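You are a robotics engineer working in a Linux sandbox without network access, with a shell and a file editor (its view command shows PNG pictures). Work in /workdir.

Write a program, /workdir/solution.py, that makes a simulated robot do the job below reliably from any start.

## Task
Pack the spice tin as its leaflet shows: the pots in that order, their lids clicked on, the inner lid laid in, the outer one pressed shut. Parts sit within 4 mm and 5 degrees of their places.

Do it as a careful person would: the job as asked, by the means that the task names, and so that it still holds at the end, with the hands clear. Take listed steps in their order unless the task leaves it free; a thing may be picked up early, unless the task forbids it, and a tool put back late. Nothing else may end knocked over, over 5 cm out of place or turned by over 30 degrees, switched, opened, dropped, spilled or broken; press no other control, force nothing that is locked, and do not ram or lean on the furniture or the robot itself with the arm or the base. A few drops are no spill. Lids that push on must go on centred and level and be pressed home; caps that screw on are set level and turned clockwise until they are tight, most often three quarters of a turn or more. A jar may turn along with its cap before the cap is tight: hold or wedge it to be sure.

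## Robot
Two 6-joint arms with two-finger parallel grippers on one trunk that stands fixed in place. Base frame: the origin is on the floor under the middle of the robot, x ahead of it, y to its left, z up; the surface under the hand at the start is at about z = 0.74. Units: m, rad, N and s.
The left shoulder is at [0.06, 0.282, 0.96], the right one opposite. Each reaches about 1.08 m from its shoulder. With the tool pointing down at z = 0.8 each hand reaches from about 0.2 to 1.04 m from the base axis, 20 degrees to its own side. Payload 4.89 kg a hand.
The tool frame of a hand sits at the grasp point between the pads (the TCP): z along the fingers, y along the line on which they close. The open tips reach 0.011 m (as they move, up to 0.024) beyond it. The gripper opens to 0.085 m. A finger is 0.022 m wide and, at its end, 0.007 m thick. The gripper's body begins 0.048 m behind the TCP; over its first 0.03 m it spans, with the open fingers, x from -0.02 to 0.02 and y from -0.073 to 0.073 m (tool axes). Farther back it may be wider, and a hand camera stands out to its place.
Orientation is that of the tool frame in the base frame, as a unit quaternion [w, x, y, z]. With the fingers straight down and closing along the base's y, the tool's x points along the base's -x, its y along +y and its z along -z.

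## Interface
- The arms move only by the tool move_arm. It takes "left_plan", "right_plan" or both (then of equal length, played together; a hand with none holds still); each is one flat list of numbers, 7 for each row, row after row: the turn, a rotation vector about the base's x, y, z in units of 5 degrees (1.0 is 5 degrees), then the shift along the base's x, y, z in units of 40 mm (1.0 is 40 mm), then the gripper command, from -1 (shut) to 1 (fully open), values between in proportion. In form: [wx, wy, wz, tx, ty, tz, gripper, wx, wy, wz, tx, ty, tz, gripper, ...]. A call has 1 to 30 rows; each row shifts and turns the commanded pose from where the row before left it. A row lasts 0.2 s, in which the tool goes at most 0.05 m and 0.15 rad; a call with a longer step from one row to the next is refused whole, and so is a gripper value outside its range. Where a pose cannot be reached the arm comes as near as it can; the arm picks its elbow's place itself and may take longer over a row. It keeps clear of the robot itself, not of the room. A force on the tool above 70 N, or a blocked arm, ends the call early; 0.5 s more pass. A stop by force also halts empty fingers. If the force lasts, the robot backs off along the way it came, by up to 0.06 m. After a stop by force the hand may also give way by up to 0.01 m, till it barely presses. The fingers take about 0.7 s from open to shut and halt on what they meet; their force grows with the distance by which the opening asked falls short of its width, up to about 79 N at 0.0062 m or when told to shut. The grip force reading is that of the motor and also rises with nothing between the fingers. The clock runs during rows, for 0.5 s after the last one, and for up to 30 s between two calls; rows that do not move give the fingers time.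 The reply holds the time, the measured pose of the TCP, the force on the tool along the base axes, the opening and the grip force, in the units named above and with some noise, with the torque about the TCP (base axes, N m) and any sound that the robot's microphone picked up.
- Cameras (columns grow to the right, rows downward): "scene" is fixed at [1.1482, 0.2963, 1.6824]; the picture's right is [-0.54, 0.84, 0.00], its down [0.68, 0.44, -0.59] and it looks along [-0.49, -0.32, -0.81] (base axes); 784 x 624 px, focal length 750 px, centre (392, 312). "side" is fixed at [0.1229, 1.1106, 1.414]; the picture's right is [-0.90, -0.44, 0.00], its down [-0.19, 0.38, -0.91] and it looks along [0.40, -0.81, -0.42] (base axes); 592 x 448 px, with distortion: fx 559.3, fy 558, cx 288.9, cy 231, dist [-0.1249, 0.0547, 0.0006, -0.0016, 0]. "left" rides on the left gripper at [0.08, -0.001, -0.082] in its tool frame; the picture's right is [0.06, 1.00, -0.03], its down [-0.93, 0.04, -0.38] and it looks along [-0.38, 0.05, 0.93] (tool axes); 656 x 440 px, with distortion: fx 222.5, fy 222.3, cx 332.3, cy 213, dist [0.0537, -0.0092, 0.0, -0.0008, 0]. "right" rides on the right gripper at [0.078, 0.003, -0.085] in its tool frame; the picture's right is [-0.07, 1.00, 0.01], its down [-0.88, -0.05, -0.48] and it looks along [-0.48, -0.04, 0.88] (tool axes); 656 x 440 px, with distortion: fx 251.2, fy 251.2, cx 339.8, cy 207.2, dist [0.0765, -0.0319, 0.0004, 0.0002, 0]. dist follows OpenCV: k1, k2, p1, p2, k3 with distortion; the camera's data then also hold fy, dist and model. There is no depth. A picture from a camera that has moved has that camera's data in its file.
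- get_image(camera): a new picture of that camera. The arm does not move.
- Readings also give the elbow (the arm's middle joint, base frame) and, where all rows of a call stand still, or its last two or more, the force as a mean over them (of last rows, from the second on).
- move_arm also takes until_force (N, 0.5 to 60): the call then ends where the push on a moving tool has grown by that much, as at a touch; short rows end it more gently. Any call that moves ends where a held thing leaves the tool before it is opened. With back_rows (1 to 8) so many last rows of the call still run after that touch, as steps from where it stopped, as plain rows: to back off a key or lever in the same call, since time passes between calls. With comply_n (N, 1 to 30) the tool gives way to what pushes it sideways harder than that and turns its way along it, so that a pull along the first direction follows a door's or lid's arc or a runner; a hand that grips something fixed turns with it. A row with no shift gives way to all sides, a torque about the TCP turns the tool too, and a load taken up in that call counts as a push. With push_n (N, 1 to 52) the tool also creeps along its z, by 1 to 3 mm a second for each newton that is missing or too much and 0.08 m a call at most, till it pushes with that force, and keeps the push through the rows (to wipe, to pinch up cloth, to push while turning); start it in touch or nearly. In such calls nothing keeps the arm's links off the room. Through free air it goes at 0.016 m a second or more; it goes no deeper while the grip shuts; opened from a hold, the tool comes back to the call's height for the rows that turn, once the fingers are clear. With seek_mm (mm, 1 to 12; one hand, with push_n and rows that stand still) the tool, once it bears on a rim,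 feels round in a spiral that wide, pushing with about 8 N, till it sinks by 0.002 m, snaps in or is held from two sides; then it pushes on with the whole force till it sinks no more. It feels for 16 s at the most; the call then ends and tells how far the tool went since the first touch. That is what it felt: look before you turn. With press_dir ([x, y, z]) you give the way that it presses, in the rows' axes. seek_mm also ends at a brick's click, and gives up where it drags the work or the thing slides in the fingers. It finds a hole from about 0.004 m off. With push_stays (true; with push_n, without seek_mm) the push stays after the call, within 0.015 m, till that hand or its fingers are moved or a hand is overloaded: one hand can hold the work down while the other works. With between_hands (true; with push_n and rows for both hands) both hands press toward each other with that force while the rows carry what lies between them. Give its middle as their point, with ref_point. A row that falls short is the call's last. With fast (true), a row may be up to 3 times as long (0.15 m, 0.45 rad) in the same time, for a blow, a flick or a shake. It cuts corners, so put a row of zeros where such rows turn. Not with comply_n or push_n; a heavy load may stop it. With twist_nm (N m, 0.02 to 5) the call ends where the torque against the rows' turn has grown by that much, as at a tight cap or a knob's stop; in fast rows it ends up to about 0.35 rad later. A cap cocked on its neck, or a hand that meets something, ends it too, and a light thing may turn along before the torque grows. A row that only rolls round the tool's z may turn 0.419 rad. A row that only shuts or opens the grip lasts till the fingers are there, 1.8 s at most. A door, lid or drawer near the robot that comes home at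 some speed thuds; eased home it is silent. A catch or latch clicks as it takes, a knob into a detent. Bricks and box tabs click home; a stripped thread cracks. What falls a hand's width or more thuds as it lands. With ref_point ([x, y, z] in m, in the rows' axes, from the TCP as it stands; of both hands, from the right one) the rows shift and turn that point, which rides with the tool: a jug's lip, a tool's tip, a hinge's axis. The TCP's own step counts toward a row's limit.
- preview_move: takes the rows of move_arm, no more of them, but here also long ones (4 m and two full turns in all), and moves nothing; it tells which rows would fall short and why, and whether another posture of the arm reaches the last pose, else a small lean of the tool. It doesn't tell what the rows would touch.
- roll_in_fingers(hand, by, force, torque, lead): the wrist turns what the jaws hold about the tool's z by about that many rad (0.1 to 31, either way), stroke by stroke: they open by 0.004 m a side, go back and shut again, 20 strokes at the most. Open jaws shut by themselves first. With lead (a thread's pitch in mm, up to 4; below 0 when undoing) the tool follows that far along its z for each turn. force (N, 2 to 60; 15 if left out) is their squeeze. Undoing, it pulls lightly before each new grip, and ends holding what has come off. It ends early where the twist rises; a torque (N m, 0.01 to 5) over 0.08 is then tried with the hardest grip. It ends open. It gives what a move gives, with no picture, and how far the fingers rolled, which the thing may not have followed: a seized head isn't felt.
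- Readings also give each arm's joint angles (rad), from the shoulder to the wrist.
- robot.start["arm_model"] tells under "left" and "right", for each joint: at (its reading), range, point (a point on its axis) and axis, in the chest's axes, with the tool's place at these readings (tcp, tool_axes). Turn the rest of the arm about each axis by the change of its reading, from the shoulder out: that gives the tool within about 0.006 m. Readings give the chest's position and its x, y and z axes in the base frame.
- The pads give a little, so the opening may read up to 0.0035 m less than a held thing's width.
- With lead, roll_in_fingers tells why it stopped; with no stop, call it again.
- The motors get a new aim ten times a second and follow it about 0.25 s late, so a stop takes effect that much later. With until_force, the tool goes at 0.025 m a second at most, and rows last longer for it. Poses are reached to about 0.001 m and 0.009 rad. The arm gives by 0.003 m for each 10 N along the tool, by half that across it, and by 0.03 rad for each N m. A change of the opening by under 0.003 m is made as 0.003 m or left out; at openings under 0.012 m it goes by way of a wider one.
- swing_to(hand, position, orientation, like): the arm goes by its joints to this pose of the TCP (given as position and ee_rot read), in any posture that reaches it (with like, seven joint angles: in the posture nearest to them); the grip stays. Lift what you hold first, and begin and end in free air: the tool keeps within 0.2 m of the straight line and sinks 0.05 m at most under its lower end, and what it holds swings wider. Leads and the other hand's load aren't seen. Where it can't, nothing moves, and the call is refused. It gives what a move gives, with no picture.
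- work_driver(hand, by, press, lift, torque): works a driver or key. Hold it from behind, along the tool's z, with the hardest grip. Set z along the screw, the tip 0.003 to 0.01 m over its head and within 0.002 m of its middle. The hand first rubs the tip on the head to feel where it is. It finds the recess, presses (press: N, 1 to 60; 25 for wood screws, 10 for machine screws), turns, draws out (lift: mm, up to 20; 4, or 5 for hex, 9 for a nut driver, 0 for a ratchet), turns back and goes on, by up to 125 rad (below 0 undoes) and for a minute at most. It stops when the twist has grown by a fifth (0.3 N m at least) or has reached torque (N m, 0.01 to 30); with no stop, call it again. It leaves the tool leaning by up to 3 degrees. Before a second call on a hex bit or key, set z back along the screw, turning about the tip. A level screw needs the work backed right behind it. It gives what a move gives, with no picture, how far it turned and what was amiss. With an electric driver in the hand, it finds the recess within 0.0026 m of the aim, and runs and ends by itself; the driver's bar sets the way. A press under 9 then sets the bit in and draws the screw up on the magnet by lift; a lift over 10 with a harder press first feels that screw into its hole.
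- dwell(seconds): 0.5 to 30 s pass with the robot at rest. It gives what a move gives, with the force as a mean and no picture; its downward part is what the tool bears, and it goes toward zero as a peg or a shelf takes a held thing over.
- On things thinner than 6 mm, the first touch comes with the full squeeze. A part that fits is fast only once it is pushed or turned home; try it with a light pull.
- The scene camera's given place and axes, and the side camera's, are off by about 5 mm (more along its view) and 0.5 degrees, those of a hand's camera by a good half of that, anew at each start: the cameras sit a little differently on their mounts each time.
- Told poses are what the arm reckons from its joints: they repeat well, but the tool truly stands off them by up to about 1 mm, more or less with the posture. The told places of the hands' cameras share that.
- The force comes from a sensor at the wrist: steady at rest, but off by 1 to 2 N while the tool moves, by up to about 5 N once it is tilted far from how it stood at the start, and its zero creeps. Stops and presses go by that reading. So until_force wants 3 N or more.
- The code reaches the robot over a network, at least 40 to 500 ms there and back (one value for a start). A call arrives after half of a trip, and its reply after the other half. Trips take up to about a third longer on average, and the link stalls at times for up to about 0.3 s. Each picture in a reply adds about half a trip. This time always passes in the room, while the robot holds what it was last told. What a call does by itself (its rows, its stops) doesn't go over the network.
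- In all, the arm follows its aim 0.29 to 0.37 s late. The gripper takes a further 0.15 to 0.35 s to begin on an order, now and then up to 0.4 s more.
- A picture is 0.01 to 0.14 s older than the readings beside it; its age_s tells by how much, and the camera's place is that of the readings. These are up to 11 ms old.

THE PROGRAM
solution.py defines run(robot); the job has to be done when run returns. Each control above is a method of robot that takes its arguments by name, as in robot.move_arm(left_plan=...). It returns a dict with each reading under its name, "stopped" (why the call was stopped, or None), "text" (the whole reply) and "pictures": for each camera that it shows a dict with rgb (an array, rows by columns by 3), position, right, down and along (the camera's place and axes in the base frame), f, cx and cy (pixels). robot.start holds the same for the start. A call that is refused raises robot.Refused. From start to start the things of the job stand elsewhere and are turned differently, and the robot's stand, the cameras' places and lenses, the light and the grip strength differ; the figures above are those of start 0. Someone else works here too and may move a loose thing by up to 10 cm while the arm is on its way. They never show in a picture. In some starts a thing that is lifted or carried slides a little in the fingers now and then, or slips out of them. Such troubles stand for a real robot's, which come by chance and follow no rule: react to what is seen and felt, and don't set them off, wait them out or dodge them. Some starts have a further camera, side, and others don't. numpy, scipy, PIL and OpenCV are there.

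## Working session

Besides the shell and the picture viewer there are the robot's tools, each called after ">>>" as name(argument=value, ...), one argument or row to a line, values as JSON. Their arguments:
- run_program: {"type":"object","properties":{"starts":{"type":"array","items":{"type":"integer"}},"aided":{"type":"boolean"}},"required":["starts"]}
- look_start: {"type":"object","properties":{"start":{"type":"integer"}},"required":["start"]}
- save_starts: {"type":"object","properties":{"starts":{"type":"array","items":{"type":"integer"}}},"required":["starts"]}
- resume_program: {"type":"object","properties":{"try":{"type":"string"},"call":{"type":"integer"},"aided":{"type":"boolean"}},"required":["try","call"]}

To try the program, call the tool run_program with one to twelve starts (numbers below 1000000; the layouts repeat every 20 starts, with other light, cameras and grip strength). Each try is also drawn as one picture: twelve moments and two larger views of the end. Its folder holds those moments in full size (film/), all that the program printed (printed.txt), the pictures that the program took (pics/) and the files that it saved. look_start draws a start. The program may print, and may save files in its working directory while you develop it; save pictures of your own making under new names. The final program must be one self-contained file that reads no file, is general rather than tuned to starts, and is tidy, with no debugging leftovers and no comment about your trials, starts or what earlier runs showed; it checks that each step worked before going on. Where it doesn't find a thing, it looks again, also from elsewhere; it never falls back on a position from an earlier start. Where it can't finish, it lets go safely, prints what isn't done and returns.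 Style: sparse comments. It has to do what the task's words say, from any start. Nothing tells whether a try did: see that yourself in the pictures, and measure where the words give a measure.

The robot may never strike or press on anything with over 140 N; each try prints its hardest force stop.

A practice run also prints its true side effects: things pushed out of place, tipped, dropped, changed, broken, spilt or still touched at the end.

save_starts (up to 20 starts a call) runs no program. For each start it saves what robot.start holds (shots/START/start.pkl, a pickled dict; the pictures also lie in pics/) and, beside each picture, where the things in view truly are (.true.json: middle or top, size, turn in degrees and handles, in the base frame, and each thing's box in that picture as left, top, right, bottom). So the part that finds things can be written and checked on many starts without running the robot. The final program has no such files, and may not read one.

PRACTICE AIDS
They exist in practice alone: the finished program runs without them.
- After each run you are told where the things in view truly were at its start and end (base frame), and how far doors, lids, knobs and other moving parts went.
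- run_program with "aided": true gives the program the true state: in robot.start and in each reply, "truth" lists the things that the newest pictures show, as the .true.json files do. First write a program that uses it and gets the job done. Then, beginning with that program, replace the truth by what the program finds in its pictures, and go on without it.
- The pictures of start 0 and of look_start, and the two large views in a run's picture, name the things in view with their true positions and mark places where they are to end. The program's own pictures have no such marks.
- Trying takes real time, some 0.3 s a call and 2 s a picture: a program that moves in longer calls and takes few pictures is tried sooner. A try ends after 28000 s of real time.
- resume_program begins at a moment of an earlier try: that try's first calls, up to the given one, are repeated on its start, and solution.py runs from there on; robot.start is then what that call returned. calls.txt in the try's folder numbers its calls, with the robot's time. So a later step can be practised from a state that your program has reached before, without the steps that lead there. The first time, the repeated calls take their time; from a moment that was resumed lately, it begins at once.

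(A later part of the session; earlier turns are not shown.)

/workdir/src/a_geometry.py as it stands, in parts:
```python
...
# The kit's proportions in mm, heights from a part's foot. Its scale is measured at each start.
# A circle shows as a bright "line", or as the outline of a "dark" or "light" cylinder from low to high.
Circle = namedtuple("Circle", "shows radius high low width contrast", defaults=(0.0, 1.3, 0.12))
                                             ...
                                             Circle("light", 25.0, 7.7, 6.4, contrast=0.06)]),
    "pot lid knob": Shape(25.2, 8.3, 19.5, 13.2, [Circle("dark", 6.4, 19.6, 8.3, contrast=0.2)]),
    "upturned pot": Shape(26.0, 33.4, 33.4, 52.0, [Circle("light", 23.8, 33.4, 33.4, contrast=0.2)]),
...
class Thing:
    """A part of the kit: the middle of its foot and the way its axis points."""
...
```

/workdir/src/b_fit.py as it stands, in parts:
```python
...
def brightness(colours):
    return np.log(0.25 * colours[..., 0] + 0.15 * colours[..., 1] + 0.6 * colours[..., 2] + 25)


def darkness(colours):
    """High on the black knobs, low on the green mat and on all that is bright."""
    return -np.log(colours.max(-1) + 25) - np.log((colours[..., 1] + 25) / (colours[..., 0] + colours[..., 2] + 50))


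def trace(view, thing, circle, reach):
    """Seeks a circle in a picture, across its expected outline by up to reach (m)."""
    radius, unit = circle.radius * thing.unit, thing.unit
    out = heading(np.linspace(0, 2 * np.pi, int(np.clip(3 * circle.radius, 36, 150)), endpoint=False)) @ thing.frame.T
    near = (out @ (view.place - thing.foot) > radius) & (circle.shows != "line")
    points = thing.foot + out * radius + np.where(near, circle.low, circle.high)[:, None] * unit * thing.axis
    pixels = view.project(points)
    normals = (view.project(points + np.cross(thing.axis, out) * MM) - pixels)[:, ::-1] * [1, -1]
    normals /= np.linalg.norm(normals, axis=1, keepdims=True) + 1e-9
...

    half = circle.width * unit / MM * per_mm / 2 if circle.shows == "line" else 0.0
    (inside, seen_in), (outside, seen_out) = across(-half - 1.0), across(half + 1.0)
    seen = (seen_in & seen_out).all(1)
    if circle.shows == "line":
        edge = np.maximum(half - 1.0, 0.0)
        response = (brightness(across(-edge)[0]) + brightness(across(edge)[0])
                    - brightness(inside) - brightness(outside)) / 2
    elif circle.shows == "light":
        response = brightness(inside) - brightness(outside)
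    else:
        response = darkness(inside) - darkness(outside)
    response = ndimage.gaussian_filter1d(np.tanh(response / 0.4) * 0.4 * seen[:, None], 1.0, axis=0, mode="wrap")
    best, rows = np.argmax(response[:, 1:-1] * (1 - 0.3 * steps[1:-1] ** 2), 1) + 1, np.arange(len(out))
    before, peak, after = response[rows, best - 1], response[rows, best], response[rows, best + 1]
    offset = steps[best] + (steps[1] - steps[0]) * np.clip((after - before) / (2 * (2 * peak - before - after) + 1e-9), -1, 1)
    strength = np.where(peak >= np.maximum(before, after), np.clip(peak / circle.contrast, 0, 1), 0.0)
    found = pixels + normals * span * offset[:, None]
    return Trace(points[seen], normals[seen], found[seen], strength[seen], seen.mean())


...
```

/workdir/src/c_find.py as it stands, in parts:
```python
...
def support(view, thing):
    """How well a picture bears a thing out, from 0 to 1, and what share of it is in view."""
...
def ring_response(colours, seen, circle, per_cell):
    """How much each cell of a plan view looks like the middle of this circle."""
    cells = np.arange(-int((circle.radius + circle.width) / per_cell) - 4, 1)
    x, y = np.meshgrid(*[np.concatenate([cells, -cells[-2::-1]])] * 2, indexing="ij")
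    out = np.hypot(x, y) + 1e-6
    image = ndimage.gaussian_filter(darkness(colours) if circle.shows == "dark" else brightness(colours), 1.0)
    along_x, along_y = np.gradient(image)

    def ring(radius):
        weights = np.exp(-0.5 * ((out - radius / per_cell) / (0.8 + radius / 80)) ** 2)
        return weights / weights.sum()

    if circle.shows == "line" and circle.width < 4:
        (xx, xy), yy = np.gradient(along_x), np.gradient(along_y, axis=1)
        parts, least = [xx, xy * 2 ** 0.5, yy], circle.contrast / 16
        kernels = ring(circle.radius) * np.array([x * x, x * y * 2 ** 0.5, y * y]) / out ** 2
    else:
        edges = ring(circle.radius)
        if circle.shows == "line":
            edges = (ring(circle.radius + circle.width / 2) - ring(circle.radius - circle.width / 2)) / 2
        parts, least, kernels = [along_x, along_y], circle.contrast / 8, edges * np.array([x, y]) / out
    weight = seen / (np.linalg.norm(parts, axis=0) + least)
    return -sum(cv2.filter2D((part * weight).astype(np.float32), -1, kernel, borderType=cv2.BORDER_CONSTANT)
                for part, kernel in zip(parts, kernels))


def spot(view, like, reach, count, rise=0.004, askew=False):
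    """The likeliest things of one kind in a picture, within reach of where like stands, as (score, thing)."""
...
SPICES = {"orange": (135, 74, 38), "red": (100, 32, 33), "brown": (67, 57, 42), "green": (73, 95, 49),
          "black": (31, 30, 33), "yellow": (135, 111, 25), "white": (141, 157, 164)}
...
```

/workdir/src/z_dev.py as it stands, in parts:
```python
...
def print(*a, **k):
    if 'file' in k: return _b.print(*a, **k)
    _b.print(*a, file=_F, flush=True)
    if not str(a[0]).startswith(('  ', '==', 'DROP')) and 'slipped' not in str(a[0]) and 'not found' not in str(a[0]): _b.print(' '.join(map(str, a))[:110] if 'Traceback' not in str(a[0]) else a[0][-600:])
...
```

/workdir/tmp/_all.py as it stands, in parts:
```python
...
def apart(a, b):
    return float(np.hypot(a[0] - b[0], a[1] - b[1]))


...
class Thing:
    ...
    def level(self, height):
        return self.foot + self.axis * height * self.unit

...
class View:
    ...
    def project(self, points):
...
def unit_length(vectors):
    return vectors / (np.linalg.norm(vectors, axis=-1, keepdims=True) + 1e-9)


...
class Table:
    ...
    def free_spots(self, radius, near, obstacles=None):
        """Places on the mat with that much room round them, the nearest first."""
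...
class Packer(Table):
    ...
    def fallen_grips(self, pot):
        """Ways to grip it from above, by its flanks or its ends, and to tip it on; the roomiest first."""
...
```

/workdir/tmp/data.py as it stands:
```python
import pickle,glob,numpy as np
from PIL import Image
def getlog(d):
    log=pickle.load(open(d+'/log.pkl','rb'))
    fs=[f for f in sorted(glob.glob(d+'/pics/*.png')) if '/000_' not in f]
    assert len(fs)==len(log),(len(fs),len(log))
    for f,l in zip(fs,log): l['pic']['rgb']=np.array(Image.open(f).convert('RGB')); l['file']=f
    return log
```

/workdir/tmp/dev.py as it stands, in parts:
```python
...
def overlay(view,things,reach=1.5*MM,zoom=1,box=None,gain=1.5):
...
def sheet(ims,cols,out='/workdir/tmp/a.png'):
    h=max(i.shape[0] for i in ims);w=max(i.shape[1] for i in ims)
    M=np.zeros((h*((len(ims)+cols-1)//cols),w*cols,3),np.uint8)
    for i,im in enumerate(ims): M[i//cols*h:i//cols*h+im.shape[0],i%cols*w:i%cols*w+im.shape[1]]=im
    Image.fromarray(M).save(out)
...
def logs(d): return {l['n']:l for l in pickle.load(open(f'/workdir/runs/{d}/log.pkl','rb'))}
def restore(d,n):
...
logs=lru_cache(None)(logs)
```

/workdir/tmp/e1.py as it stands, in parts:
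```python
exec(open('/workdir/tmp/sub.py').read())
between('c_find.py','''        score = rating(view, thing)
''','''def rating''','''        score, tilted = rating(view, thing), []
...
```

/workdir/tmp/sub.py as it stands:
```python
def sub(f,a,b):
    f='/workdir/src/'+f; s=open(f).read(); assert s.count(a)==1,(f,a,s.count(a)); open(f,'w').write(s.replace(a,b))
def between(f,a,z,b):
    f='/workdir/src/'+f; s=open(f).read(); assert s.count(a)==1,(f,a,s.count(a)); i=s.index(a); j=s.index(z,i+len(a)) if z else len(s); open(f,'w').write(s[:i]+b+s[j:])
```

View /workdir/tmp/a.png

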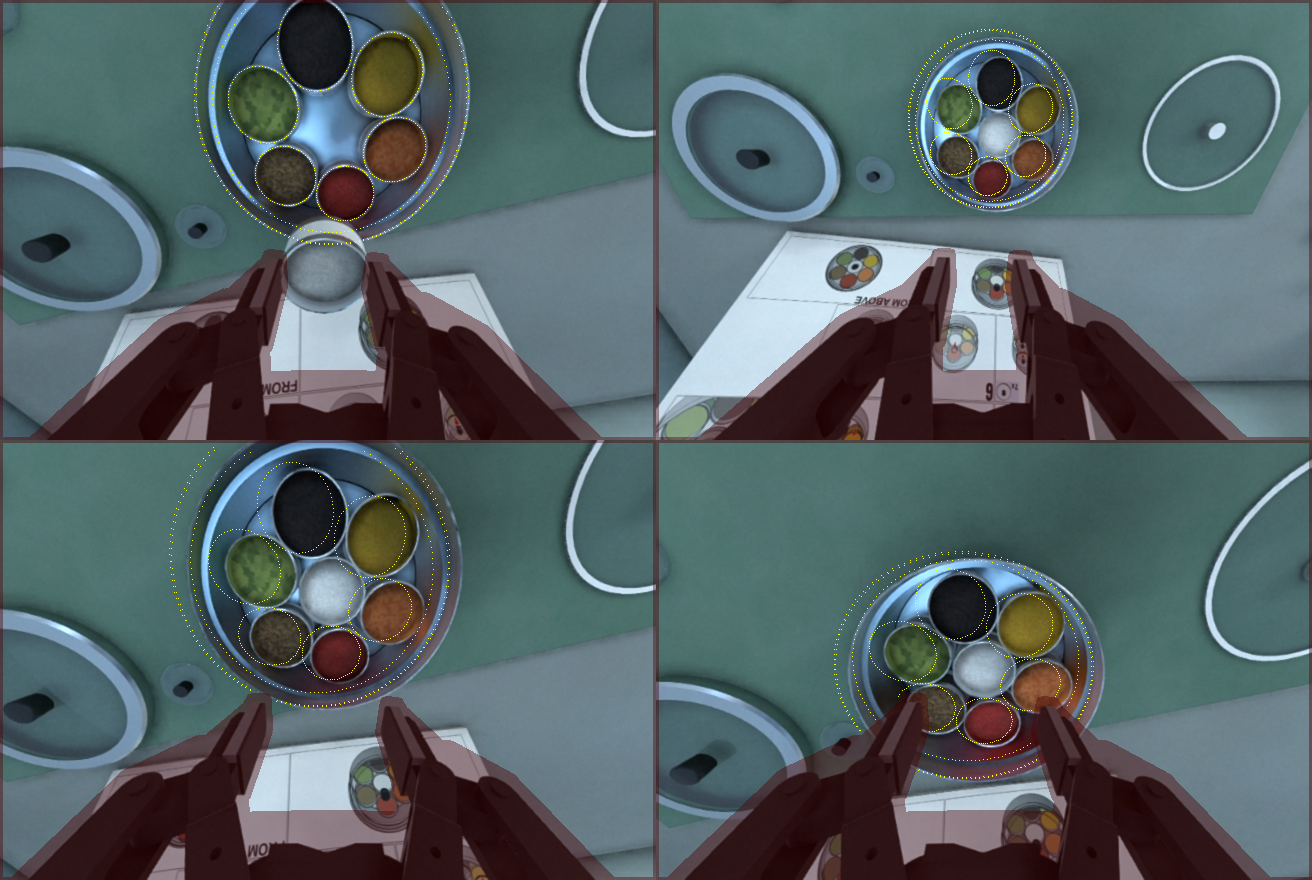

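```bash
cd /workdir && for s in 1 2 7; do echo "--- $s"; n=$(grep -n '^==' runs/018_start$s/dev.txt | tail -2 | head -1 | cut -d: -f1); tail -n +$n runs/018_start$s/dev.txt | grep -v '^  tin\|^  load' | head -26 | cut -c1-170; done; echo --- 5; n=$(grep -n '^==' runs/018_start5/dev.txt | tail -2 | head -1 | cut -d: -f1); tail -n +$n runs/018_start5/dev.txt | head -20 | cut -c1-170
```

```text
--- 1
== clicking the lid onto pot 3 call 392 t 797.0
  measure 397 pot lid left lean 0 yaw 0 [578.6 235.5 754.6] err[-0.4 -0.5  1.2] tilt 0/0
  took gap-w -0.2 F 33.7 dz 0.1
DROP 407 pot lid at [793.7  46.8]
  after drop []
clicking the lid onto pot 3: the pot lid slipped out of the fingers
  SEARCH pot lid 407 409 pot lid [778.1  47.5 810.4] 
  measure 417 pot lid right lean 0 yaw 60 None None
  measure 421 pot lid left lean 5 yaw 45 [560.7 318.6 754.5] err[-0.3 -0.4  1. ] tilt 0/0
  took gap-w -0.2 F 33.5 dz 0.2
  lower 432 over 21.8 off [-1.3 -2.5]
  lower 436 over 22.0 off [-0.7 -3.1]
  lower 440 over 21.7 off [-0.9 -2.8]
clicking the lid onto pot 3: the pot lid does not snap on
  SETDOWN 444 pot lid [783.  129.7 753.3]
  measure 448 pot lid left lean 0 yaw -75 [782.6 129.4 754.8] err[-0.4  0.4  1.4] tilt 0/0
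  took gap-w -0.2 F 33.7 dz 0.3
  lower 459 over 22.4 off [-1.4 -2. ]
  lower 463 over 22.4 off [-1.2 -2.6]
  lower 467 over 22.3 off [-1.5 -2.8]
clicking the lid onto pot 3: the pot lid does not snap on
  SETDOWN 471 pot lid [784.1 129.5 753.8]
  measure 475 pot lid left lean 0 yaw -75 [784.  129.7 754.6] err[ 0.  -0.3  1.2] tilt 0/0
  took gap-w -0.2 F 34.4 dz 0.2
  lower 486 over 22.0 off [-1.  -3.2]
  lower 490 over 22.0 off [-1.5 -2.8]
--- 2
== clicking the lid onto pot 7 call 447 t 809.1
  measure 452 pot lid left lean -15 yaw -90 [524.8 290.6 755.9] err[-0.2  0.6 -0.3] tilt 0/0
  took gap-w -0.1 F 56.0 dz -0.0
DROP 462 pot lid at [ 653.4 -197. ]
  after drop [('clear pot lid', [0.653, -0.16, 0.813], 18)]
clicking the lid onto pot 7: the pot lid slipped out of the fingers
clicking the lid onto pot 7: the pot lid was not found
clicking the lid onto pot 7: the pot lid was not found
clicking the lid onto pot 7: the pot lid was not found
clicking the lid onto pot 7: the pot lid was not found
  SEARCH pot lid 662 671 pot lid [ 655.8 -168.   810.2] 
  measure 677 pot lid right lean 0 yaw -135 None None
clicking the lid onto pot 7: the pot lid was not found
== clearing the hands call 724 t 1303.3
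Not done: clicking the lid onto pot 7; laying the inner lid in; pressing the outer lid shut
cpu 97 calls 727 time 1309.8
--- 7
== clicking the lid onto pot 4 call 353 t 580.2
  measure 357 pot lid left lean -25 yaw -105 [591.3 289.3 752.9] err[ 0.3  0.3 -0.3] tilt 0/0
  took gap-w -0.2 F 62.8 dz 0.3
DROP 367 pot lid at [ 628.3 -169.7]
  after drop []
clicking the lid onto pot 4: the pot lid slipped out of the fingers
  SEARCH pot lid 367 370 pot lid [ 637.4 -124.2  795.1] 
  measure 376 pot lid right lean 0 yaw 165 None None
  measure 382 pot lid right lean 0 yaw 165 None None
  measure 388 pot lid right lean 0 yaw 165 None None
  measure 394 pot lid right lean 0 yaw 165 None None
  measure 400 pot lid right lean 0 yaw 165 None None
  measure 406 pot lid right lean 0 yaw 165 None None
  measure 412 pot lid right lean 0 yaw 165 None None
  measure 418 pot lid right lean 0 yaw 165 None None
  measure 424 pot lid right lean 0 yaw 165 None None
  measure 430 pot lid right lean 0 yaw 165 None None
clicking the lid onto pot 4: the pot lid could not be taken
  measure 436 pot lid right lean 0 yaw 165 None None
  measure 442 pot lid right lean 0 yaw 165 None None
  measure 448 pot lid right lean 0 yaw 165 None None
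  measure 454 pot lid right lean 0 yaw 165 None None
  measure 460 pot lid right lean 0 yaw 165 None None
  measure 466 pot lid right lean 0 yaw 165 None None
  measure 472 pot lid right lean 0 yaw 165 None None
  measure 478 pot lid right lean 0 yaw 165 None None
--- 5
== packing pot 4 call 180 t 352.9
  measure 184 green pot left lean 5 yaw -45 [543.9  92.9 739.2] err[-0.1 -1.1 -0.5] tilt 0/0
  took gap-w -0.8 F 29.1 dz -0.1
DROP 194 green pot at [615.6  40.4]
  after drop [('green cardamom pot', [0.594, 0.048, 0.77], 90)]
packing pot 4: the green pot slipped out of the fingers
  FALLEN 196 1 err[-0.3 -1.4 -1.1] tilt 90/90
  SEARCH green pot 194 196 green pot [608.   33.6 769. ] err[-0.3 -1.4 -1.1] tilt 90/90
  FALLEN 204 3 err[-0.2 -0.9  1. ] tilt 90/90
packing pot 4: there is no way to right the green pot
  FALLEN 212 3 err[-0.1 -0.8  1.6] tilt 90/90
packing pot 4: there is no way to right the green pot
  FALLEN 220 3 err[-0.3 -1.   1.3] tilt 90/90
packing pot 4: there is no way to right the green pot
  FALLEN 228 3 err[-0.2 -1.   1.2] tilt 90/90
packing pot 4: there is no way to right the green pot
  FALLEN 236 3 err[-0.4 -0.8  1. ] tilt 89/90
packing pot 4: there is no way to right the green pot
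== clearing the hands call 236 t 466.6
Not done: packing pot 4; packing pot 5; packing pot 6; packing pot 7; clicking the lid onto pot 1; clicking the lid onto pot 2; clicking the lid onto pot 3; clicking the 
```

```bash
cd /workdir && cat > tmp/t8.py <<'E'
exec(open('/workdir/tmp/dev.py').read())
ims=[]
for d,lo in (('018_start1',407),('018_start2',462),('018_start7',367)):
    ns=[n for n in logs(d) if n>lo][:4]
    for n in ns:
        P,h,v,T=restore(d,n)
        print(d,n,P.unit,P.tin.foot*1e3,[(x['name'],x['centre'],x['tilt']) for x in T if 'pot lid' in x['name'] and x['centre'][2]>P.mat+0.03 and all(apart(x['centre'],p.foot)>0.003 or p.kind=='pot' for p in P.packed) or 'spice tin' in x['name']])
        c=v.project(P.tin.level(40)[None])[0]; r=1.1*P.tin.radius*v.focal[0]/np.linalg.norm(P.tin.level(60)-v.place)
        ims.append(cv2.resize(overlay(v,[],zoom=180/r,box=(c[0]-r,c[1]-r,c[0]+r,c[1]+r)),(360,360)))
sheet(ims,4)
E
python tmp/t8.py
```

```text
018_start1 409 0.0010826073677418198 [753.26  -5.77 753.48] [('round steel spice tin', [0.753, -0.005, 0.791], 0), ('clear pot lid', [0.78, 0.047, 0.801], 12)]
018_start1 412 0.0010826073677418198 [753.26  -5.77 753.48] [('round steel spice tin', [0.753, -0.005, 0.791], 0), ('clear pot lid', [0.78, 0.047, 0.801], 12)]
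018_start1 414 0.0010826073677418198 [753.26  -5.77 753.48] [('round steel spice tin', [0.753, -0.005, 0.791], 0), ('clear pot lid', [0.78, 0.047, 0.801], 12)]
018_start1 417 0.0010826073677418198 [753.26  -5.77 753.48] [('round steel spice tin', [0.753, -0.005, 0.791], 0), ('clear pot lid', [0.78, 0.047, 0.801], 12)]
018_start2 465 0.0010137833269976942 [ 696.87 -139.63  756.18] [('round steel spice tin', [0.697, -0.139, 0.791], 0), ('clear pot lid', [0.653, -0.16, 0.813], 18)]
018_start2 467 0.0010137833269976942 [ 696.87 -139.63  756.18] [('round steel spice tin', [0.697, -0.139, 0.791], 0), ('clear pot lid', [0.653, -0.16, 0.813], 18)]
018_start2 469 0.0010137833269976942 [ 696.87 -139.63  756.18] [('round steel spice tin', [0.697, -0.139, 0.791], 0), ('clear pot lid', [0.653, -0.16, 0.813], 18)]
018_start2 471 0.0010137833269976942 [ 696.87 -139.63  756.18] [('round steel spice tin', [0.697, -0.139, 0.791], 0), ('clear pot lid', [0.653, -0.16, 0.813], 18)]
018_start7 370 0.0011038493251298831 [ 696.84 -122.66  753.18] [('round steel spice tin', [0.697, -0.123, 0.791], 0), ('clear pot lid', [0.639, -0.124, 0.802], 12)]
018_start7 372 0.0011038493251298831 [ 696.84 -122.66  753.18] [('round steel spice tin', [0.697, -0.123, 0.791], 0), ('clear pot lid', [0.639, -0.124, 0.802], 12)]
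018_start7 374 0.0011038493251298831 [ 696.84 -122.66  753.18] [('round steel spice tin', [0.697, -0.123, 0.791], 0), ('clear pot lid', [0.639, -0.124, 0.802], 12)]
018_start7 376 0.0011038493251298831 [ 696.84 -122.66  753.18] [('round steel spice tin', [0.697, -0.123, 0.791], 0), ('clear pot lid', [0.639, -0.124, 0.802], 12)]
```

View /workdir/tmp/a.png

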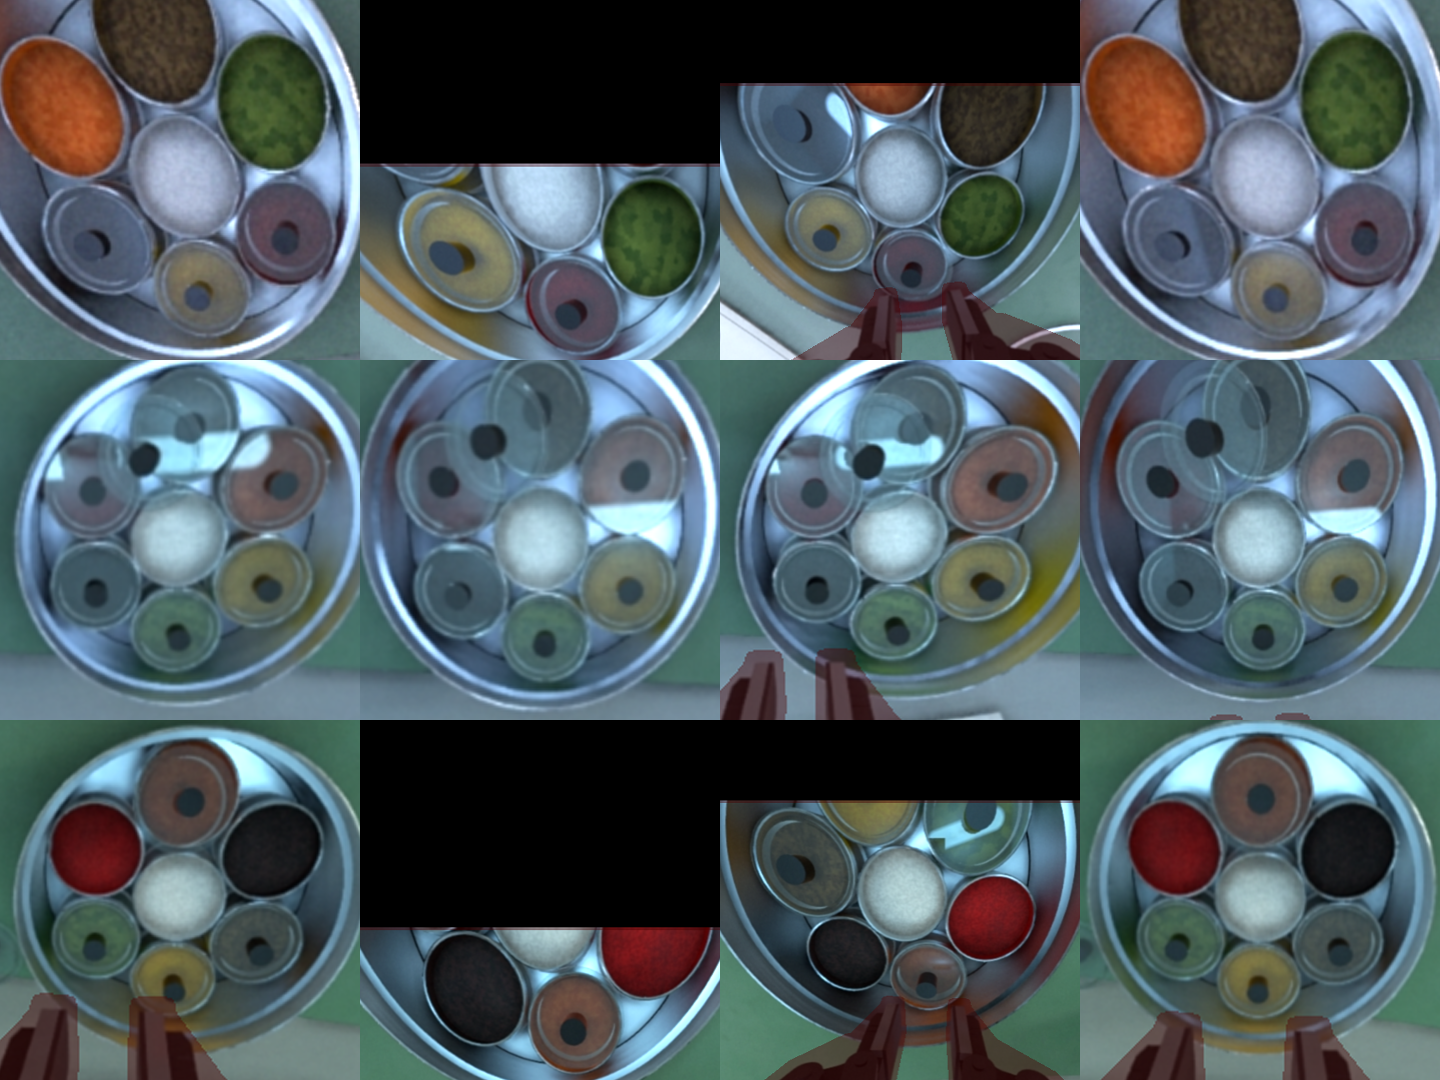

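```bash
cd /workdir && sed -n '/^310 /,/^333 /p' runs/018_start0/moves.txt | cut -c1-200; grep -h "calib" runs/018_start0/dev.txt; for d in runs/015_* runs/018_*; do echo $d $(grep -A1 'measure [0-9]* [a-z]* pot [lr][ei][fg]' $d/dev.txt | grep took | awk '{printf "%s/%d ", $3,$5}'); done
```

```text
310 663.2 l 2 d [-0.2  0.3 -0. ]  p [630.3  78.9 862. ] F [-0.1, -1.2, 0.4] M [0.16, 0.0, 0.0] gap 0.0662 0.1  
311 666.2 l 11 d [ -0.    0.1 -51.1] uf p [630.2  79.4 810.9] F [0.5, -0.9, 0.3] M [0.11, 0.08, 0.0] gap 0.0662 0.1  
312 667.2 l 1 d [0. 0. 0.]  p [630.2  79.3 811.1] F [0.6, -0.8, 0.4] M [0.09, 0.1, -0.01] gap 0.0662 0.1  
313 668.9 l 4 d [ -0.    0.  -12.1] uf p [630.4  79.2 799.5] F [0.5, -1.0, 0.4] M [0.14, 0.07, -0.01] gap 0.0662 0.1  
314 670.1 l 2 d [-0. -0.  0.]  p [630.4  79.2 799.6] F [0.6, -1.0, 0.7] M [0.13, 0.09, -0.01] gap 0.0662 0.1  
315 672.3 l 4 d [0. 0. 0.]  p [630.4  79.2 799.6] F [0.6, -1.2, 0.6] M [0.16, 0.09, 0.0] gap 0.0374 0.0  
316 674.5 l 4 d [0. 0. 0.]  p [630.5  79.3 799.6] F [0.7, -1.2, 0.8] M [0.16, 0.11, -0.01] gap 0.0662 0.1  
317 676.6 l 5 d [ 57.9 -15.5  77.9]  p [688.3  63.6 877.1] F [0.7, -0.6, 0.3] M [0.07, 0.1, -0.02] gap 0.0662 0.1  
319 678.5 l 3 d [-58.   15.6 -15. ]  p [629.8  79.2 862.4] F [1.7, -1.5, 1.4] M [0.18, 0.25, -0.03] gap 0.0662 0.0  
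321 680.8 l 5 d [ 71.2  -5.4 119.9]  p [700.8  73.8 982.3] F [0.5, -1.2, -0.8] M [0.14, 0.08, -0.03] gap 0.0662 0.0  
323 683.4 l 5 d [ -31.    78.  -105.1]  p [669.9 151.8 876.7] F [1.0, -1.1, 0.1] M [0.13, 0.12, -0.01] gap 0.0662 0.1  
325 685.2 l 3 d [-57.9  15.5 -15. ]  p [612.1 167.2 861.7] F [0.9, -0.5, 0.7] M [0.07, 0.13, -0.02] gap 0.0662 0.1  
327 686.9 l 2 d [-0.3 -0.1  0. ]  p [612.  167.3 861.6] F [0.8, -0.9, 0.5] M [0.12, 0.12, -0.02] gap 0.0662 0.0  
328 689.9 l 11 d [ -0.   -0.  -51.1] uf p [611.9 167.3 811.2] F [0.2, -1.0, 0.8] M [0.12, 0.02, -0.02] gap 0.0662 0.0  
329 690.9 l 1 d [0. 0. 0.]  p [611.9 167.3 811.2] F [0.3, -1.1, 0.5] M [0.14, 0.04, -0.01] gap 0.0662 0.0  
330 692.5 l 4 d [ -0.   -0.  -12.1] uf p [612.2 167.1 800. ] F [1.2, -1.6, 0.7] M [0.21, 0.14, -0.03] gap 0.0662 0.0  
331 693.8 l 2 d [0. 0. 0.]  p [612.1 167.1 800. ] F [1.1, -1.0, 0.6] M [0.14, 0.15, 0.0] gap 0.0662 0.1  
332 696.2 l 4 d [0. 0. 0.]  p [612.2 167.  800.2] F [0.9, -1.0, 1.2] M [0.11, 0.12, 0.0] gap 0.0503 78.5  
333 697.6 l 3 d [-0.   0.  14.7]  p [611.9 167.2 814.1] F [1.1, -0.9, -0.1] M [0.11, 0.15, -0.01] gap 0.0503 79.0  
  calib left k 1.0003 mat 0.7495 [ 2.1 -2.3 -6.3] [(1.0, 0.749)]
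  calib right k 0.9999 mat 0.7489 [-0.4 -1.1 -0.7] [(1.0, 0.749)]
runs/015_start12 -1.6/21 -0.4/21 -0.4/21 -0.4/22 -0.9/21 -1.1/21 -1.1/22
runs/015_start13 -0.6/47 -0.3/47 -0.3/47 -0.3/47 -1.9/48 -0.3/47 -0.6/47
runs/015_start14 -1.8/63 -0.6/62 -1.4/62 -1.4/62 -1.8/63 -1.0/62 -0.6/62
runs/015_start15 -0.6/26 -1.0/26 -2.2/26 -2.2/26 -0.6/26 -0.6/26 -0.2/26
runs/015_start16 -1.1/37 -1.1/36 -0.4/36 0.0/37 -0.4/36 -0.4/36 -0.9/36
runs/015_start17 -0.3/90 -0.6/91 -0.6/90 -0.3/90 -0.3/91 -0.3/91 -0.3/90
runs/015_start18 -0.3/92 -0.7/93 -0.7/92 -0.7/92 -0.3/92 -1.7/93 -2.0/92
runs/015_start19 0.1/87 -0.3/88 -1.5/87 -1.8/88 -1.5/87 -0.3/87 -1.1/87
runs/015_start29 -2.0/76 -2.0/75 -2.2/75 -0.8/75 -2.0/76 -1.0/75 -1.5/75
runs/015_start4 -1.7/50 -0.5/50 -2.0/50 -0.5/49 -1.3/49 -0.9/49 -0.5/49
runs/018_start0 -0.6/79 -0.6/79 -1.3/78 -1.3/78 -0.6/78 -0.6/78 -0.6/79 -1.3/78 0.2/79 -1.7/79 -0.9/78 -1.7/78
runs/018_start1 -2.0/33 -2.0/34 -0.2/33 -0.2/34 -0.2/33 -0.6/33 -1.1/33 -0.2/33 -1.1/34 -1.5/33
runs/018_start2 -0.3/55 -1.5/56 -1.2/55 -1.5/55 -0.3/56 -0.6/56 -1.5/55 -0.6/55 -1.2/55
runs/018_start3 -1.3/69 -0.2/69 -1.7/70 -0.2/69 -0.2/70 -1.7/70 -0.2/69 -0.9/70
runs/018_start5 -0.2/29 -1.8/30 -1.8/29 -0.8/29 -1.8/29 -0.8/29
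runs/018_start6 -1.9/30 0.1/30 -1.1/30 -1.9/31 -0.3/30 -0.7/30 -0.7/30 -1.1/30 -0.3/30 0.1/30
runs/018_start7 -0.5/63 -0.3/63 -2.2/62 -1.0/62 -1.5/63 -0.3/62 -0.3/62 -0.3/62
runs/018_start8 -0.2/78 -2.1/78 -0.6/78 -0.6/79 -1.0/78 -0.6/79
```

```bash
cd /workdir && cat > tmp/t8.py <<'E'
exec(open('/workdir/tmp/dev.py').read())
d='018_start5'
P,h,v,T=restore(d,210)
pot=[t for t in P.loose if t.spice=='green'][0]
print(pot.middle,pot.axis,P.tin.foot,P.unit,P.mat)
for t in P.things: print(t,t.foot*1e3,round(t.tilt),round(apart(t.middle,pot.middle)*1e3))
print([(x['name'],x['centre'],x['tilt']) for x in T])
g=P.fallen_grips(pot); print(len(g))
others=[t for t in P.things if t is not pot]
print(len(P.free_spots(pot.radius + 0.02, (P.tin.foot[0] - 0.16, 0.0), others)))
ims=[overlay(restore(d,n)[2],P.things) for n in list(logs(d))[-3:-1]]
sheet(ims,2)
E
python tmp/t8.py
```

```text
Traceback (most recent call last):
  File "/workdir/tmp/t8.py", line 3, in <module>
    P,h,v,T=restore(d,210)
            ~~~~~~~^^^^^^^
  File "<string>", line 67, in restore
KeyError: 210
```

View /workdir/tmp/a.png

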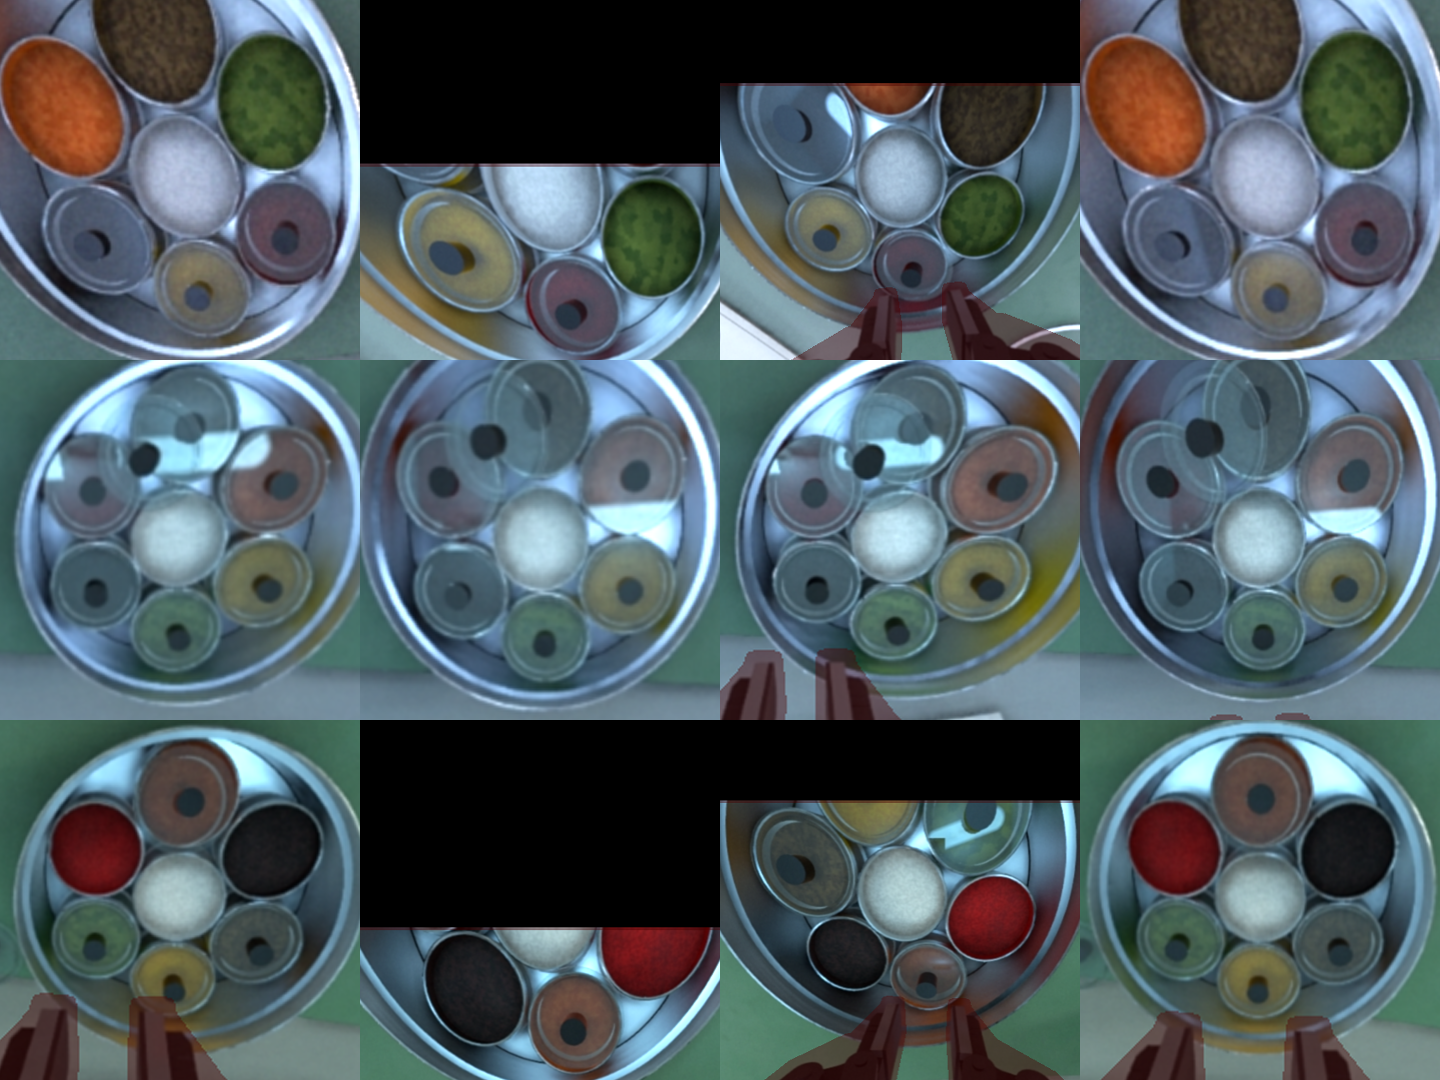

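```bash
cd /workdir && sed -i 's/P,h,v,T=restore(d,210)/P,h,v,T=restore(d,list(logs(d))[-2])/' tmp/t8.py && python tmp/t8.py && cp tmp/a.png tmp/b.png
```

```text
[0.59 0.05 0.77] [-0.74  0.67  0.  ] [ 0.68 -0.03  0.74] 0.001158885077771174 0.7392832192447005
pot lid [ 487.22 -397.31  739.98] 0 457
outer lid [ 652.96 -326.3   740.28] 0 378
pot lid [551.62 322.7  740.23] 0 279
inner lid [700.76 250.64 739.28] 0 230
pot lid [531.28 255.05 738.59] 0 217
pot lid [525.65 170.51 740.76] 0 141
pot lid [ 728.66 -178.56  740.36] 0 263
pot lid [ 488.95 -323.75  738.66] 0 385
pot lid [ 516.93 -212.5   739.75] 0 271
black pot [ 500.02 -143.35  739.53] 1 212
red pot [731.86 105.74 739.42] 1 150
white pot [539.74  12.65 739.99] 1 64
green pot [608.08  33.97 771.22] 90 0
orange pot [713.42 -84.33 743.92] 0 178
yellow pot [744.14 -30.1  743.92] 0 169
brown pot [710.62  22.44 743.92] 0 119
tin [681.33 -30.87 739.28] 0 117
[('round steel spice tin', [0.681, -0.03, 0.779], 0), ('brown cumin pot', [0.711, 0.024, 0.763], 0), ('yellow turmeric pot', [0.744, -0.029, 0.763], 0), ('orange lentil pot', [0.713, -0.083, 0.763], 0), ('red chilli pot', [0.732, 0.107, 0.759], 0), ('black mustard pot', [0.5, -0.143, 0.759], 0), ('green cardamom pot', [0.594, 0.048, 0.77], 90), ('white salt pot', [0.539, 0.013, 0.759], 0), ('clear inner lid', [0.702, 0.252, 0.748], 0), ('clear pot lid', [0.792, -0.205, 0.748], 18), ('clear pot lid', [0.525, 0.172, 0.751], 0), ('clear pot lid', [0.499, -0.22, 0.751], 0), ('clear pot lid', [0.531, 0.255, 0.751], 0), ('clear pot lid', [0.489, -0.322, 0.751], 0), ('clear pot lid', [0.553, 0.324, 0.751], 0), ('clear pot lid', [0.488, -0.396, 0.751], 0)]
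0
15
```

View /workdir/tmp/b.png

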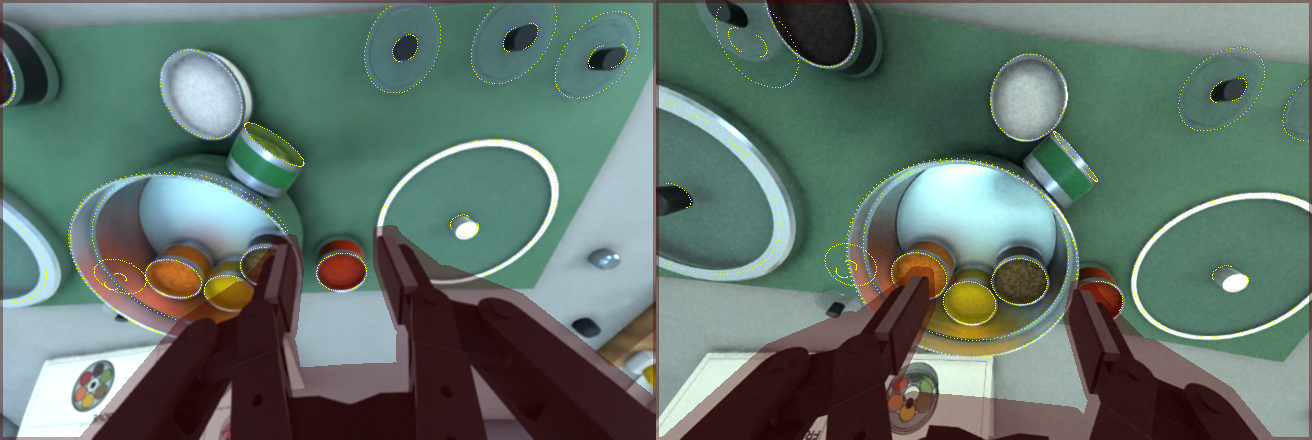

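```bash
cd /workdir && grep -n "SETDOWN\|DROP\|after drop\|!!" runs/018_start1/dev.txt | cut -c1-200; ls runs/018_start1; cat > tmp/t8.py <<'E'
exec(open('/workdir/tmp/dev.py').read())
d='018_start1'
P,h,v,T=restore(d,list(logs(d))[-1])
for t in P.loose: print(t,t.foot*1e3,round(t.tilt))
print([(x['name'],x['centre'],x['tilt']) for x in T if 'lid' in x['name']])
E
python tmp/t8.py; tail -12 runs/018_start1/moves.txt | cut -c1-200
```

```text
11:DROP 58 black pot at [745.7 -39.9]
12:  after drop [('black mustard pot', [0.72, 0.008, 0.786], 90)]
35:DROP 142 red pot at [778.3  41.1]
36:  after drop [('red chilli pot', [0.755, 0.048, 0.786], 90), ('orange lentil pot', [0.841, 0.152, 0.772], 0)]
52:DROP 203 green pot at [724.7  41.2]
53:  after drop [('green cardamom pot', [0.716, 0.031, 0.776], 0)]
95:DROP 343 pot lid at [813.7 -32.7]
96:  after drop [('clear pot lid', [0.779, -0.001, 0.805], 0)]
101:  SETDOWN 365 pot lid [587.9  -6.7 753.8]
112:DROP 407 pot lid at [793.7  46.8]
113:  after drop []
129:  SETDOWN 444 pot lid [783.  129.7 753.3]
142:  SETDOWN 471 pot lid [784.1 129.5 753.8]
155:  SETDOWN 498 pot lid [783.2 129.6 753.8]
168:  SETDOWN 525 pot lid [782.8 130.  753.6]
182:DROP 551 pot lid at [783.6 130.2]
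183:  after drop [('clear pot lid', [0.793, 0.149, 0.767], 149)]
calls.txt
dev.txt
film
film.png
log.pkl
moves.txt
pics
printed.txt
solution.py
outer lid [ 786.72 -340.85  753.81] 0
inner lid [732.65 290.22 753.61] 0
pot lid [ 614.45 -303.84  753.84] 0
pot lid [ 590.97 -235.12  754.74] 0
pot lid [ 619.95 -377.12  753.26] 0
[('clear inner lid', [0.735, 0.29, 0.762], 0), ('clear pot lid', [0.783, -0.056, 0.799], 0), ('clear pot lid', [0.811, -0.005, 0.799], 0), ('clear pot lid', [0.592, -0.235, 0.764], 0), ('clear pot lid', [0.782, 0.046, 0.8], 0), ('clear pot lid', [0.615, -0.304, 0.764], 0), ('clear pot lid', [0.793, 0.149, 0.767], 149), ('clear pot lid', [0.62, -0.377, 0.764], 0)]
560 1137.3 l 15 d [-505.2   76.6  193.7]  p [ 335.4  194.4 1099.8] F [-0.2, -0.8, 0.1] M [0.11, -0.06, -0.01] gap 0.0 27.7  
561 1141.2 r 15 d [ 424.6  254.3 -193.5]  p [801.8  -5.3 906.1] F [-0.2, 0.3, 1.5] M [-0.07, -0.01, -0.03] gap 0.0288 0.1  
563 1144.2 r 7 d [-199.4   -1.2   80.1]  p [603.   -6.3 986.1] F [0.4, 0.5, 0.6] M [-0.06, 0.07, -0.02] gap 0.0288 0.0  
565 1147.3 r 7 d [201.1  17.3   0.1]  p [804.5  10.8 986.3] F [-0.5, 0.3, 0.5] M [-0.06, -0.05, -0.04] gap 0.0284 0.1  
567 1150.7 r 9 d [-201.2 -217.3    0. ]  p [ 602.5 -206.8  986.3] F [0.1, 0.9, 0.8] M [-0.12, 0.04, -0.03] gap 0.0288 0.1  
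569 1153.7 r 7 d [220.1   0.    0. ]  p [ 822.5 -206.8  986.2] F [-0.8, 0.1, 0.2] M [-0.02, -0.09, -0.04] gap 0.0288 0.1  
571 1158.0 r 13 d [-445.   -53.   113.7]  p [ 377.7 -260.  1100.4] F [-0.2, 0.7, 0.7] M [-0.1, -0.02, -0.02] gap 0.0288 0.1  
572 1160.6 l 9 d [ 276.7  -14.1 -113.6]  p [612.7 179.8 985.8] F [-0.8, -0.6, -0.3] M [0.07, -0.13, 0.0] gap 0.0 27.3  
574 1163.7 l 7 d [219.8  -0.    0.1]  p [832.  179.5 986.1] F [-0.5, -0.7, -0.3] M [0.08, -0.09, -0.01] gap 0.0 27.4  
576 1168.0 l 14 d [-496.8   14.   113.7]  p [ 335.4  194.  1099.1] F [-0.2, -0.5, -0.6] M [0.07, -0.04, -0.01] gap 0.0 27.8  
577 1169.3 r 2 d [ 0.   0.1 -0.1]  p [ 378.  -259.9 1100.5] F [-0.2, 0.1, 0.5] M [-0.01, -0.02, 0.0] gap 0.0288 0.1  
578 1170.6 l 2 d [-0.1 -0.1  0.2]  p [ 335.4  194.  1099.2] F [-0.1, -0.5, -0.4] M [0.06, -0.03, -0.01] gap 0.0 27.6  
```

```bash
cd /workdir && cp -r src tmp/src_018 && cat > tmp/e.py <<'E'
exec(open('/workdir/tmp/sub.py').read())
sub('a_geometry.py','''[Circle("dark", 6.4, 19.6, 8.3, contrast=0.2)]''','''[Circle("dim", 6.4, 19.6, 8.3, contrast=0.15)]''')
sub('a_geometry.py','''of a "dark" or "light" cylinder''','''of a "light", "dark" or "dim" cylinder''')
sub('b_fit.py','''def trace(view''','''def dimness(colours):
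    """Higher on a knob than on any spice under its clear plate."""
    return -np.log(colours[..., 0] + 25)


SHADES = {"line": brightness, "light": brightness, "dark": darkness, "dim": dimness}


def trace(view''')
sub('b_fit.py','''    elif circle.shows == "light":
        response = brightness(inside) - brightness(outside)
    else:
        response = darkness(inside) - darkness(outside)
''','''    else:
        response = SHADES[circle.shows](inside) - SHADES[circle.shows](outside)
''')
sub('c_find.py','''darkness(colours) if circle.shows == "dark" else brightness(colours)''','''SHADES[circle.shows](colours)''')
E
python tmp/e.py; cat > tmp/t9.py <<'E'
exec(open('/workdir/tmp/dev.py').read())
import random
random.seed(1)
res=[];fp=[]
for d in sorted(glob.glob('/workdir/runs/018*')+glob.glob('/workdir/runs/017*')):
    d=d.split('/')[-1]
    L=logs(d)
    ns=[n for n,l in L.items() if len(l['state']['packed'])==7 and not l['state']['fitted'] and not any(x['held'] for x in l['state']['hands'].values())]
    random.shuffle(ns); c=0
    for n in ns:
        P,h,v,T=restore(d,n)
        if support(v,P.tin)[1]<0.7 or support(v,P.tin)[0]<0.3: continue
        c+=1
        if c>6: break
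        lids=[x for x in T if 'pot lid' in x['name'] and apart(x['centre'],P.tin.foot)<P.tin.radius]
        cand=[]
        for hh in (38,53,66):
            cand+=spot(v,Thing('pot lid knob',P.tin.level(hh),P.unit),0.09,10)
        cand=[(s,t) for s,t in cand if apart(t.foot,P.tin.foot)<P.tin.radius]
        def side(t,x): return np.linalg.norm(np.cross(np.add(x['centre'],[0,0,0.009])-t.top,unit_length(t.top-v.place)))
        for x in lids:
            m=[(s,t) for s,t in cand if side(t,x)<0.005]
            sp=min(P.packed,key=lambda p:apart(p.foot,x['centre'])).spice
            s,t=max(m,key=lambda p:p[0]) if m else (0,None)
            res.append((sp,s,t and (t.level(9.7)-x['centre'])[2]*1e3))
        f=[s for s,t in cand if all(side(t,x)>0.012 for x in lids)]
        fp.append((round(max(f+[0]),2),d,n))
for sp in SPICES:
    print(sp,np.sort([r[1] for r in res if r[0]==sp]),np.percentile([r[2] for r in res if r[0]==sp and r[2] is not None],[5,50,95]))
print(sorted(fp)[-12:],len(fp))
E
time python tmp/t9.py
```

```text
orange [0.   0.12 0.14 0.35 0.39 0.39 0.39 0.42 0.44 0.48 0.52 0.52 0.52 0.53 0.54 0.57 0.59 0.61 0.61 0.61 0.62 0.63 0.63 0.64 0.64 0.67 0.69 0.69 0.71 0.72 0.83 0.85 0.91] [ 2.02  5.91 13.83]
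red [0.09 0.25 0.3  0.31 0.34 0.36 0.39 0.42 0.44 0.52 0.53 0.56 0.58 0.62 0.63 0.65 0.66 0.66 0.67 0.68 0.68 0.7  0.71 0.72 0.73 0.75 0.76 0.78 0.79 0.82 0.83 0.84 0.92] [ 2.4   5.34 35.9 ]
brown [0.   0.   0.17 0.31 0.36 0.37 0.38 0.39 0.41 0.45 0.47 0.47 0.49 0.51 0.51 0.52 0.53 0.53 0.54 0.56 0.56 0.57 0.57 0.57 0.59 0.59 0.59 0.61 0.66 0.67 0.7  0.72 0.72 0.78 0.8  0.8  0.81 0.81 0.83
 0.83 0.85 0.86 0.87] [ 3.59  5.4  21.51]
green [0.   0.09 0.14 0.23 0.24 0.4  0.4  0.47 0.47 0.49 0.51 0.52 0.54 0.54 0.55 0.56 0.56 0.58 0.58 0.59 0.6  0.64 0.65 0.65 0.66 0.69 0.69 0.7  0.7  0.7  0.71 0.71 0.76 0.79 0.8  0.88 0.89 0.9  0.91
 0.91 0.92] [ 2.62  4.98 22.99]
black [0.   0.   0.12 0.2  0.23 0.33 0.36 0.36 0.37 0.42 0.47 0.49 0.49 0.5  0.52 0.53 0.55 0.59 0.6  0.61 0.62 0.63 0.63 0.64 0.67 0.69 0.7  0.7  0.75 0.76 0.79 0.81 0.81 0.84 0.85 0.88 0.89 0.91] [ 3.27  5.78 36.47]
yellow [0.15 0.16 0.16 0.17 0.22 0.3  0.31 0.31 0.32 0.34 0.34 0.35 0.37 0.41 0.43 0.43 0.43 0.45 0.47 0.47 0.47 0.47 0.48 0.49 0.49 0.51 0.51 0.52 0.52 0.55 0.55 0.55 0.56 0.56 0.59 0.59 0.59 0.6  0.62
 0.68 0.7  0.72 0.73 0.73 0.77] [ 4.23  6.03 34.97]
white [0.   0.   0.   0.   0.   0.   0.   0.06 0.09 0.45 0.46 0.47 0.51 0.54 0.73] [-0.18  5.29 31.07]
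[(0.41, '017_start3', 517), (0.41, '018_start2', 621), (0.41, '018_start6', 400), (0.42, '018_start6', 517), (0.43, '017_start2', 305), (0.43, '017_start5', 313), (0.45, '017_start3', 536), (0.45, '017_start5', 336), (0.46, '017_start3', 498), (0.46, '018_start1', 553), (0.47, '017_start0', 270), (0.47, '017_start0', 548)] 61
real	0m15.842s
user	0m14.687s
sys	0m0.744s
```

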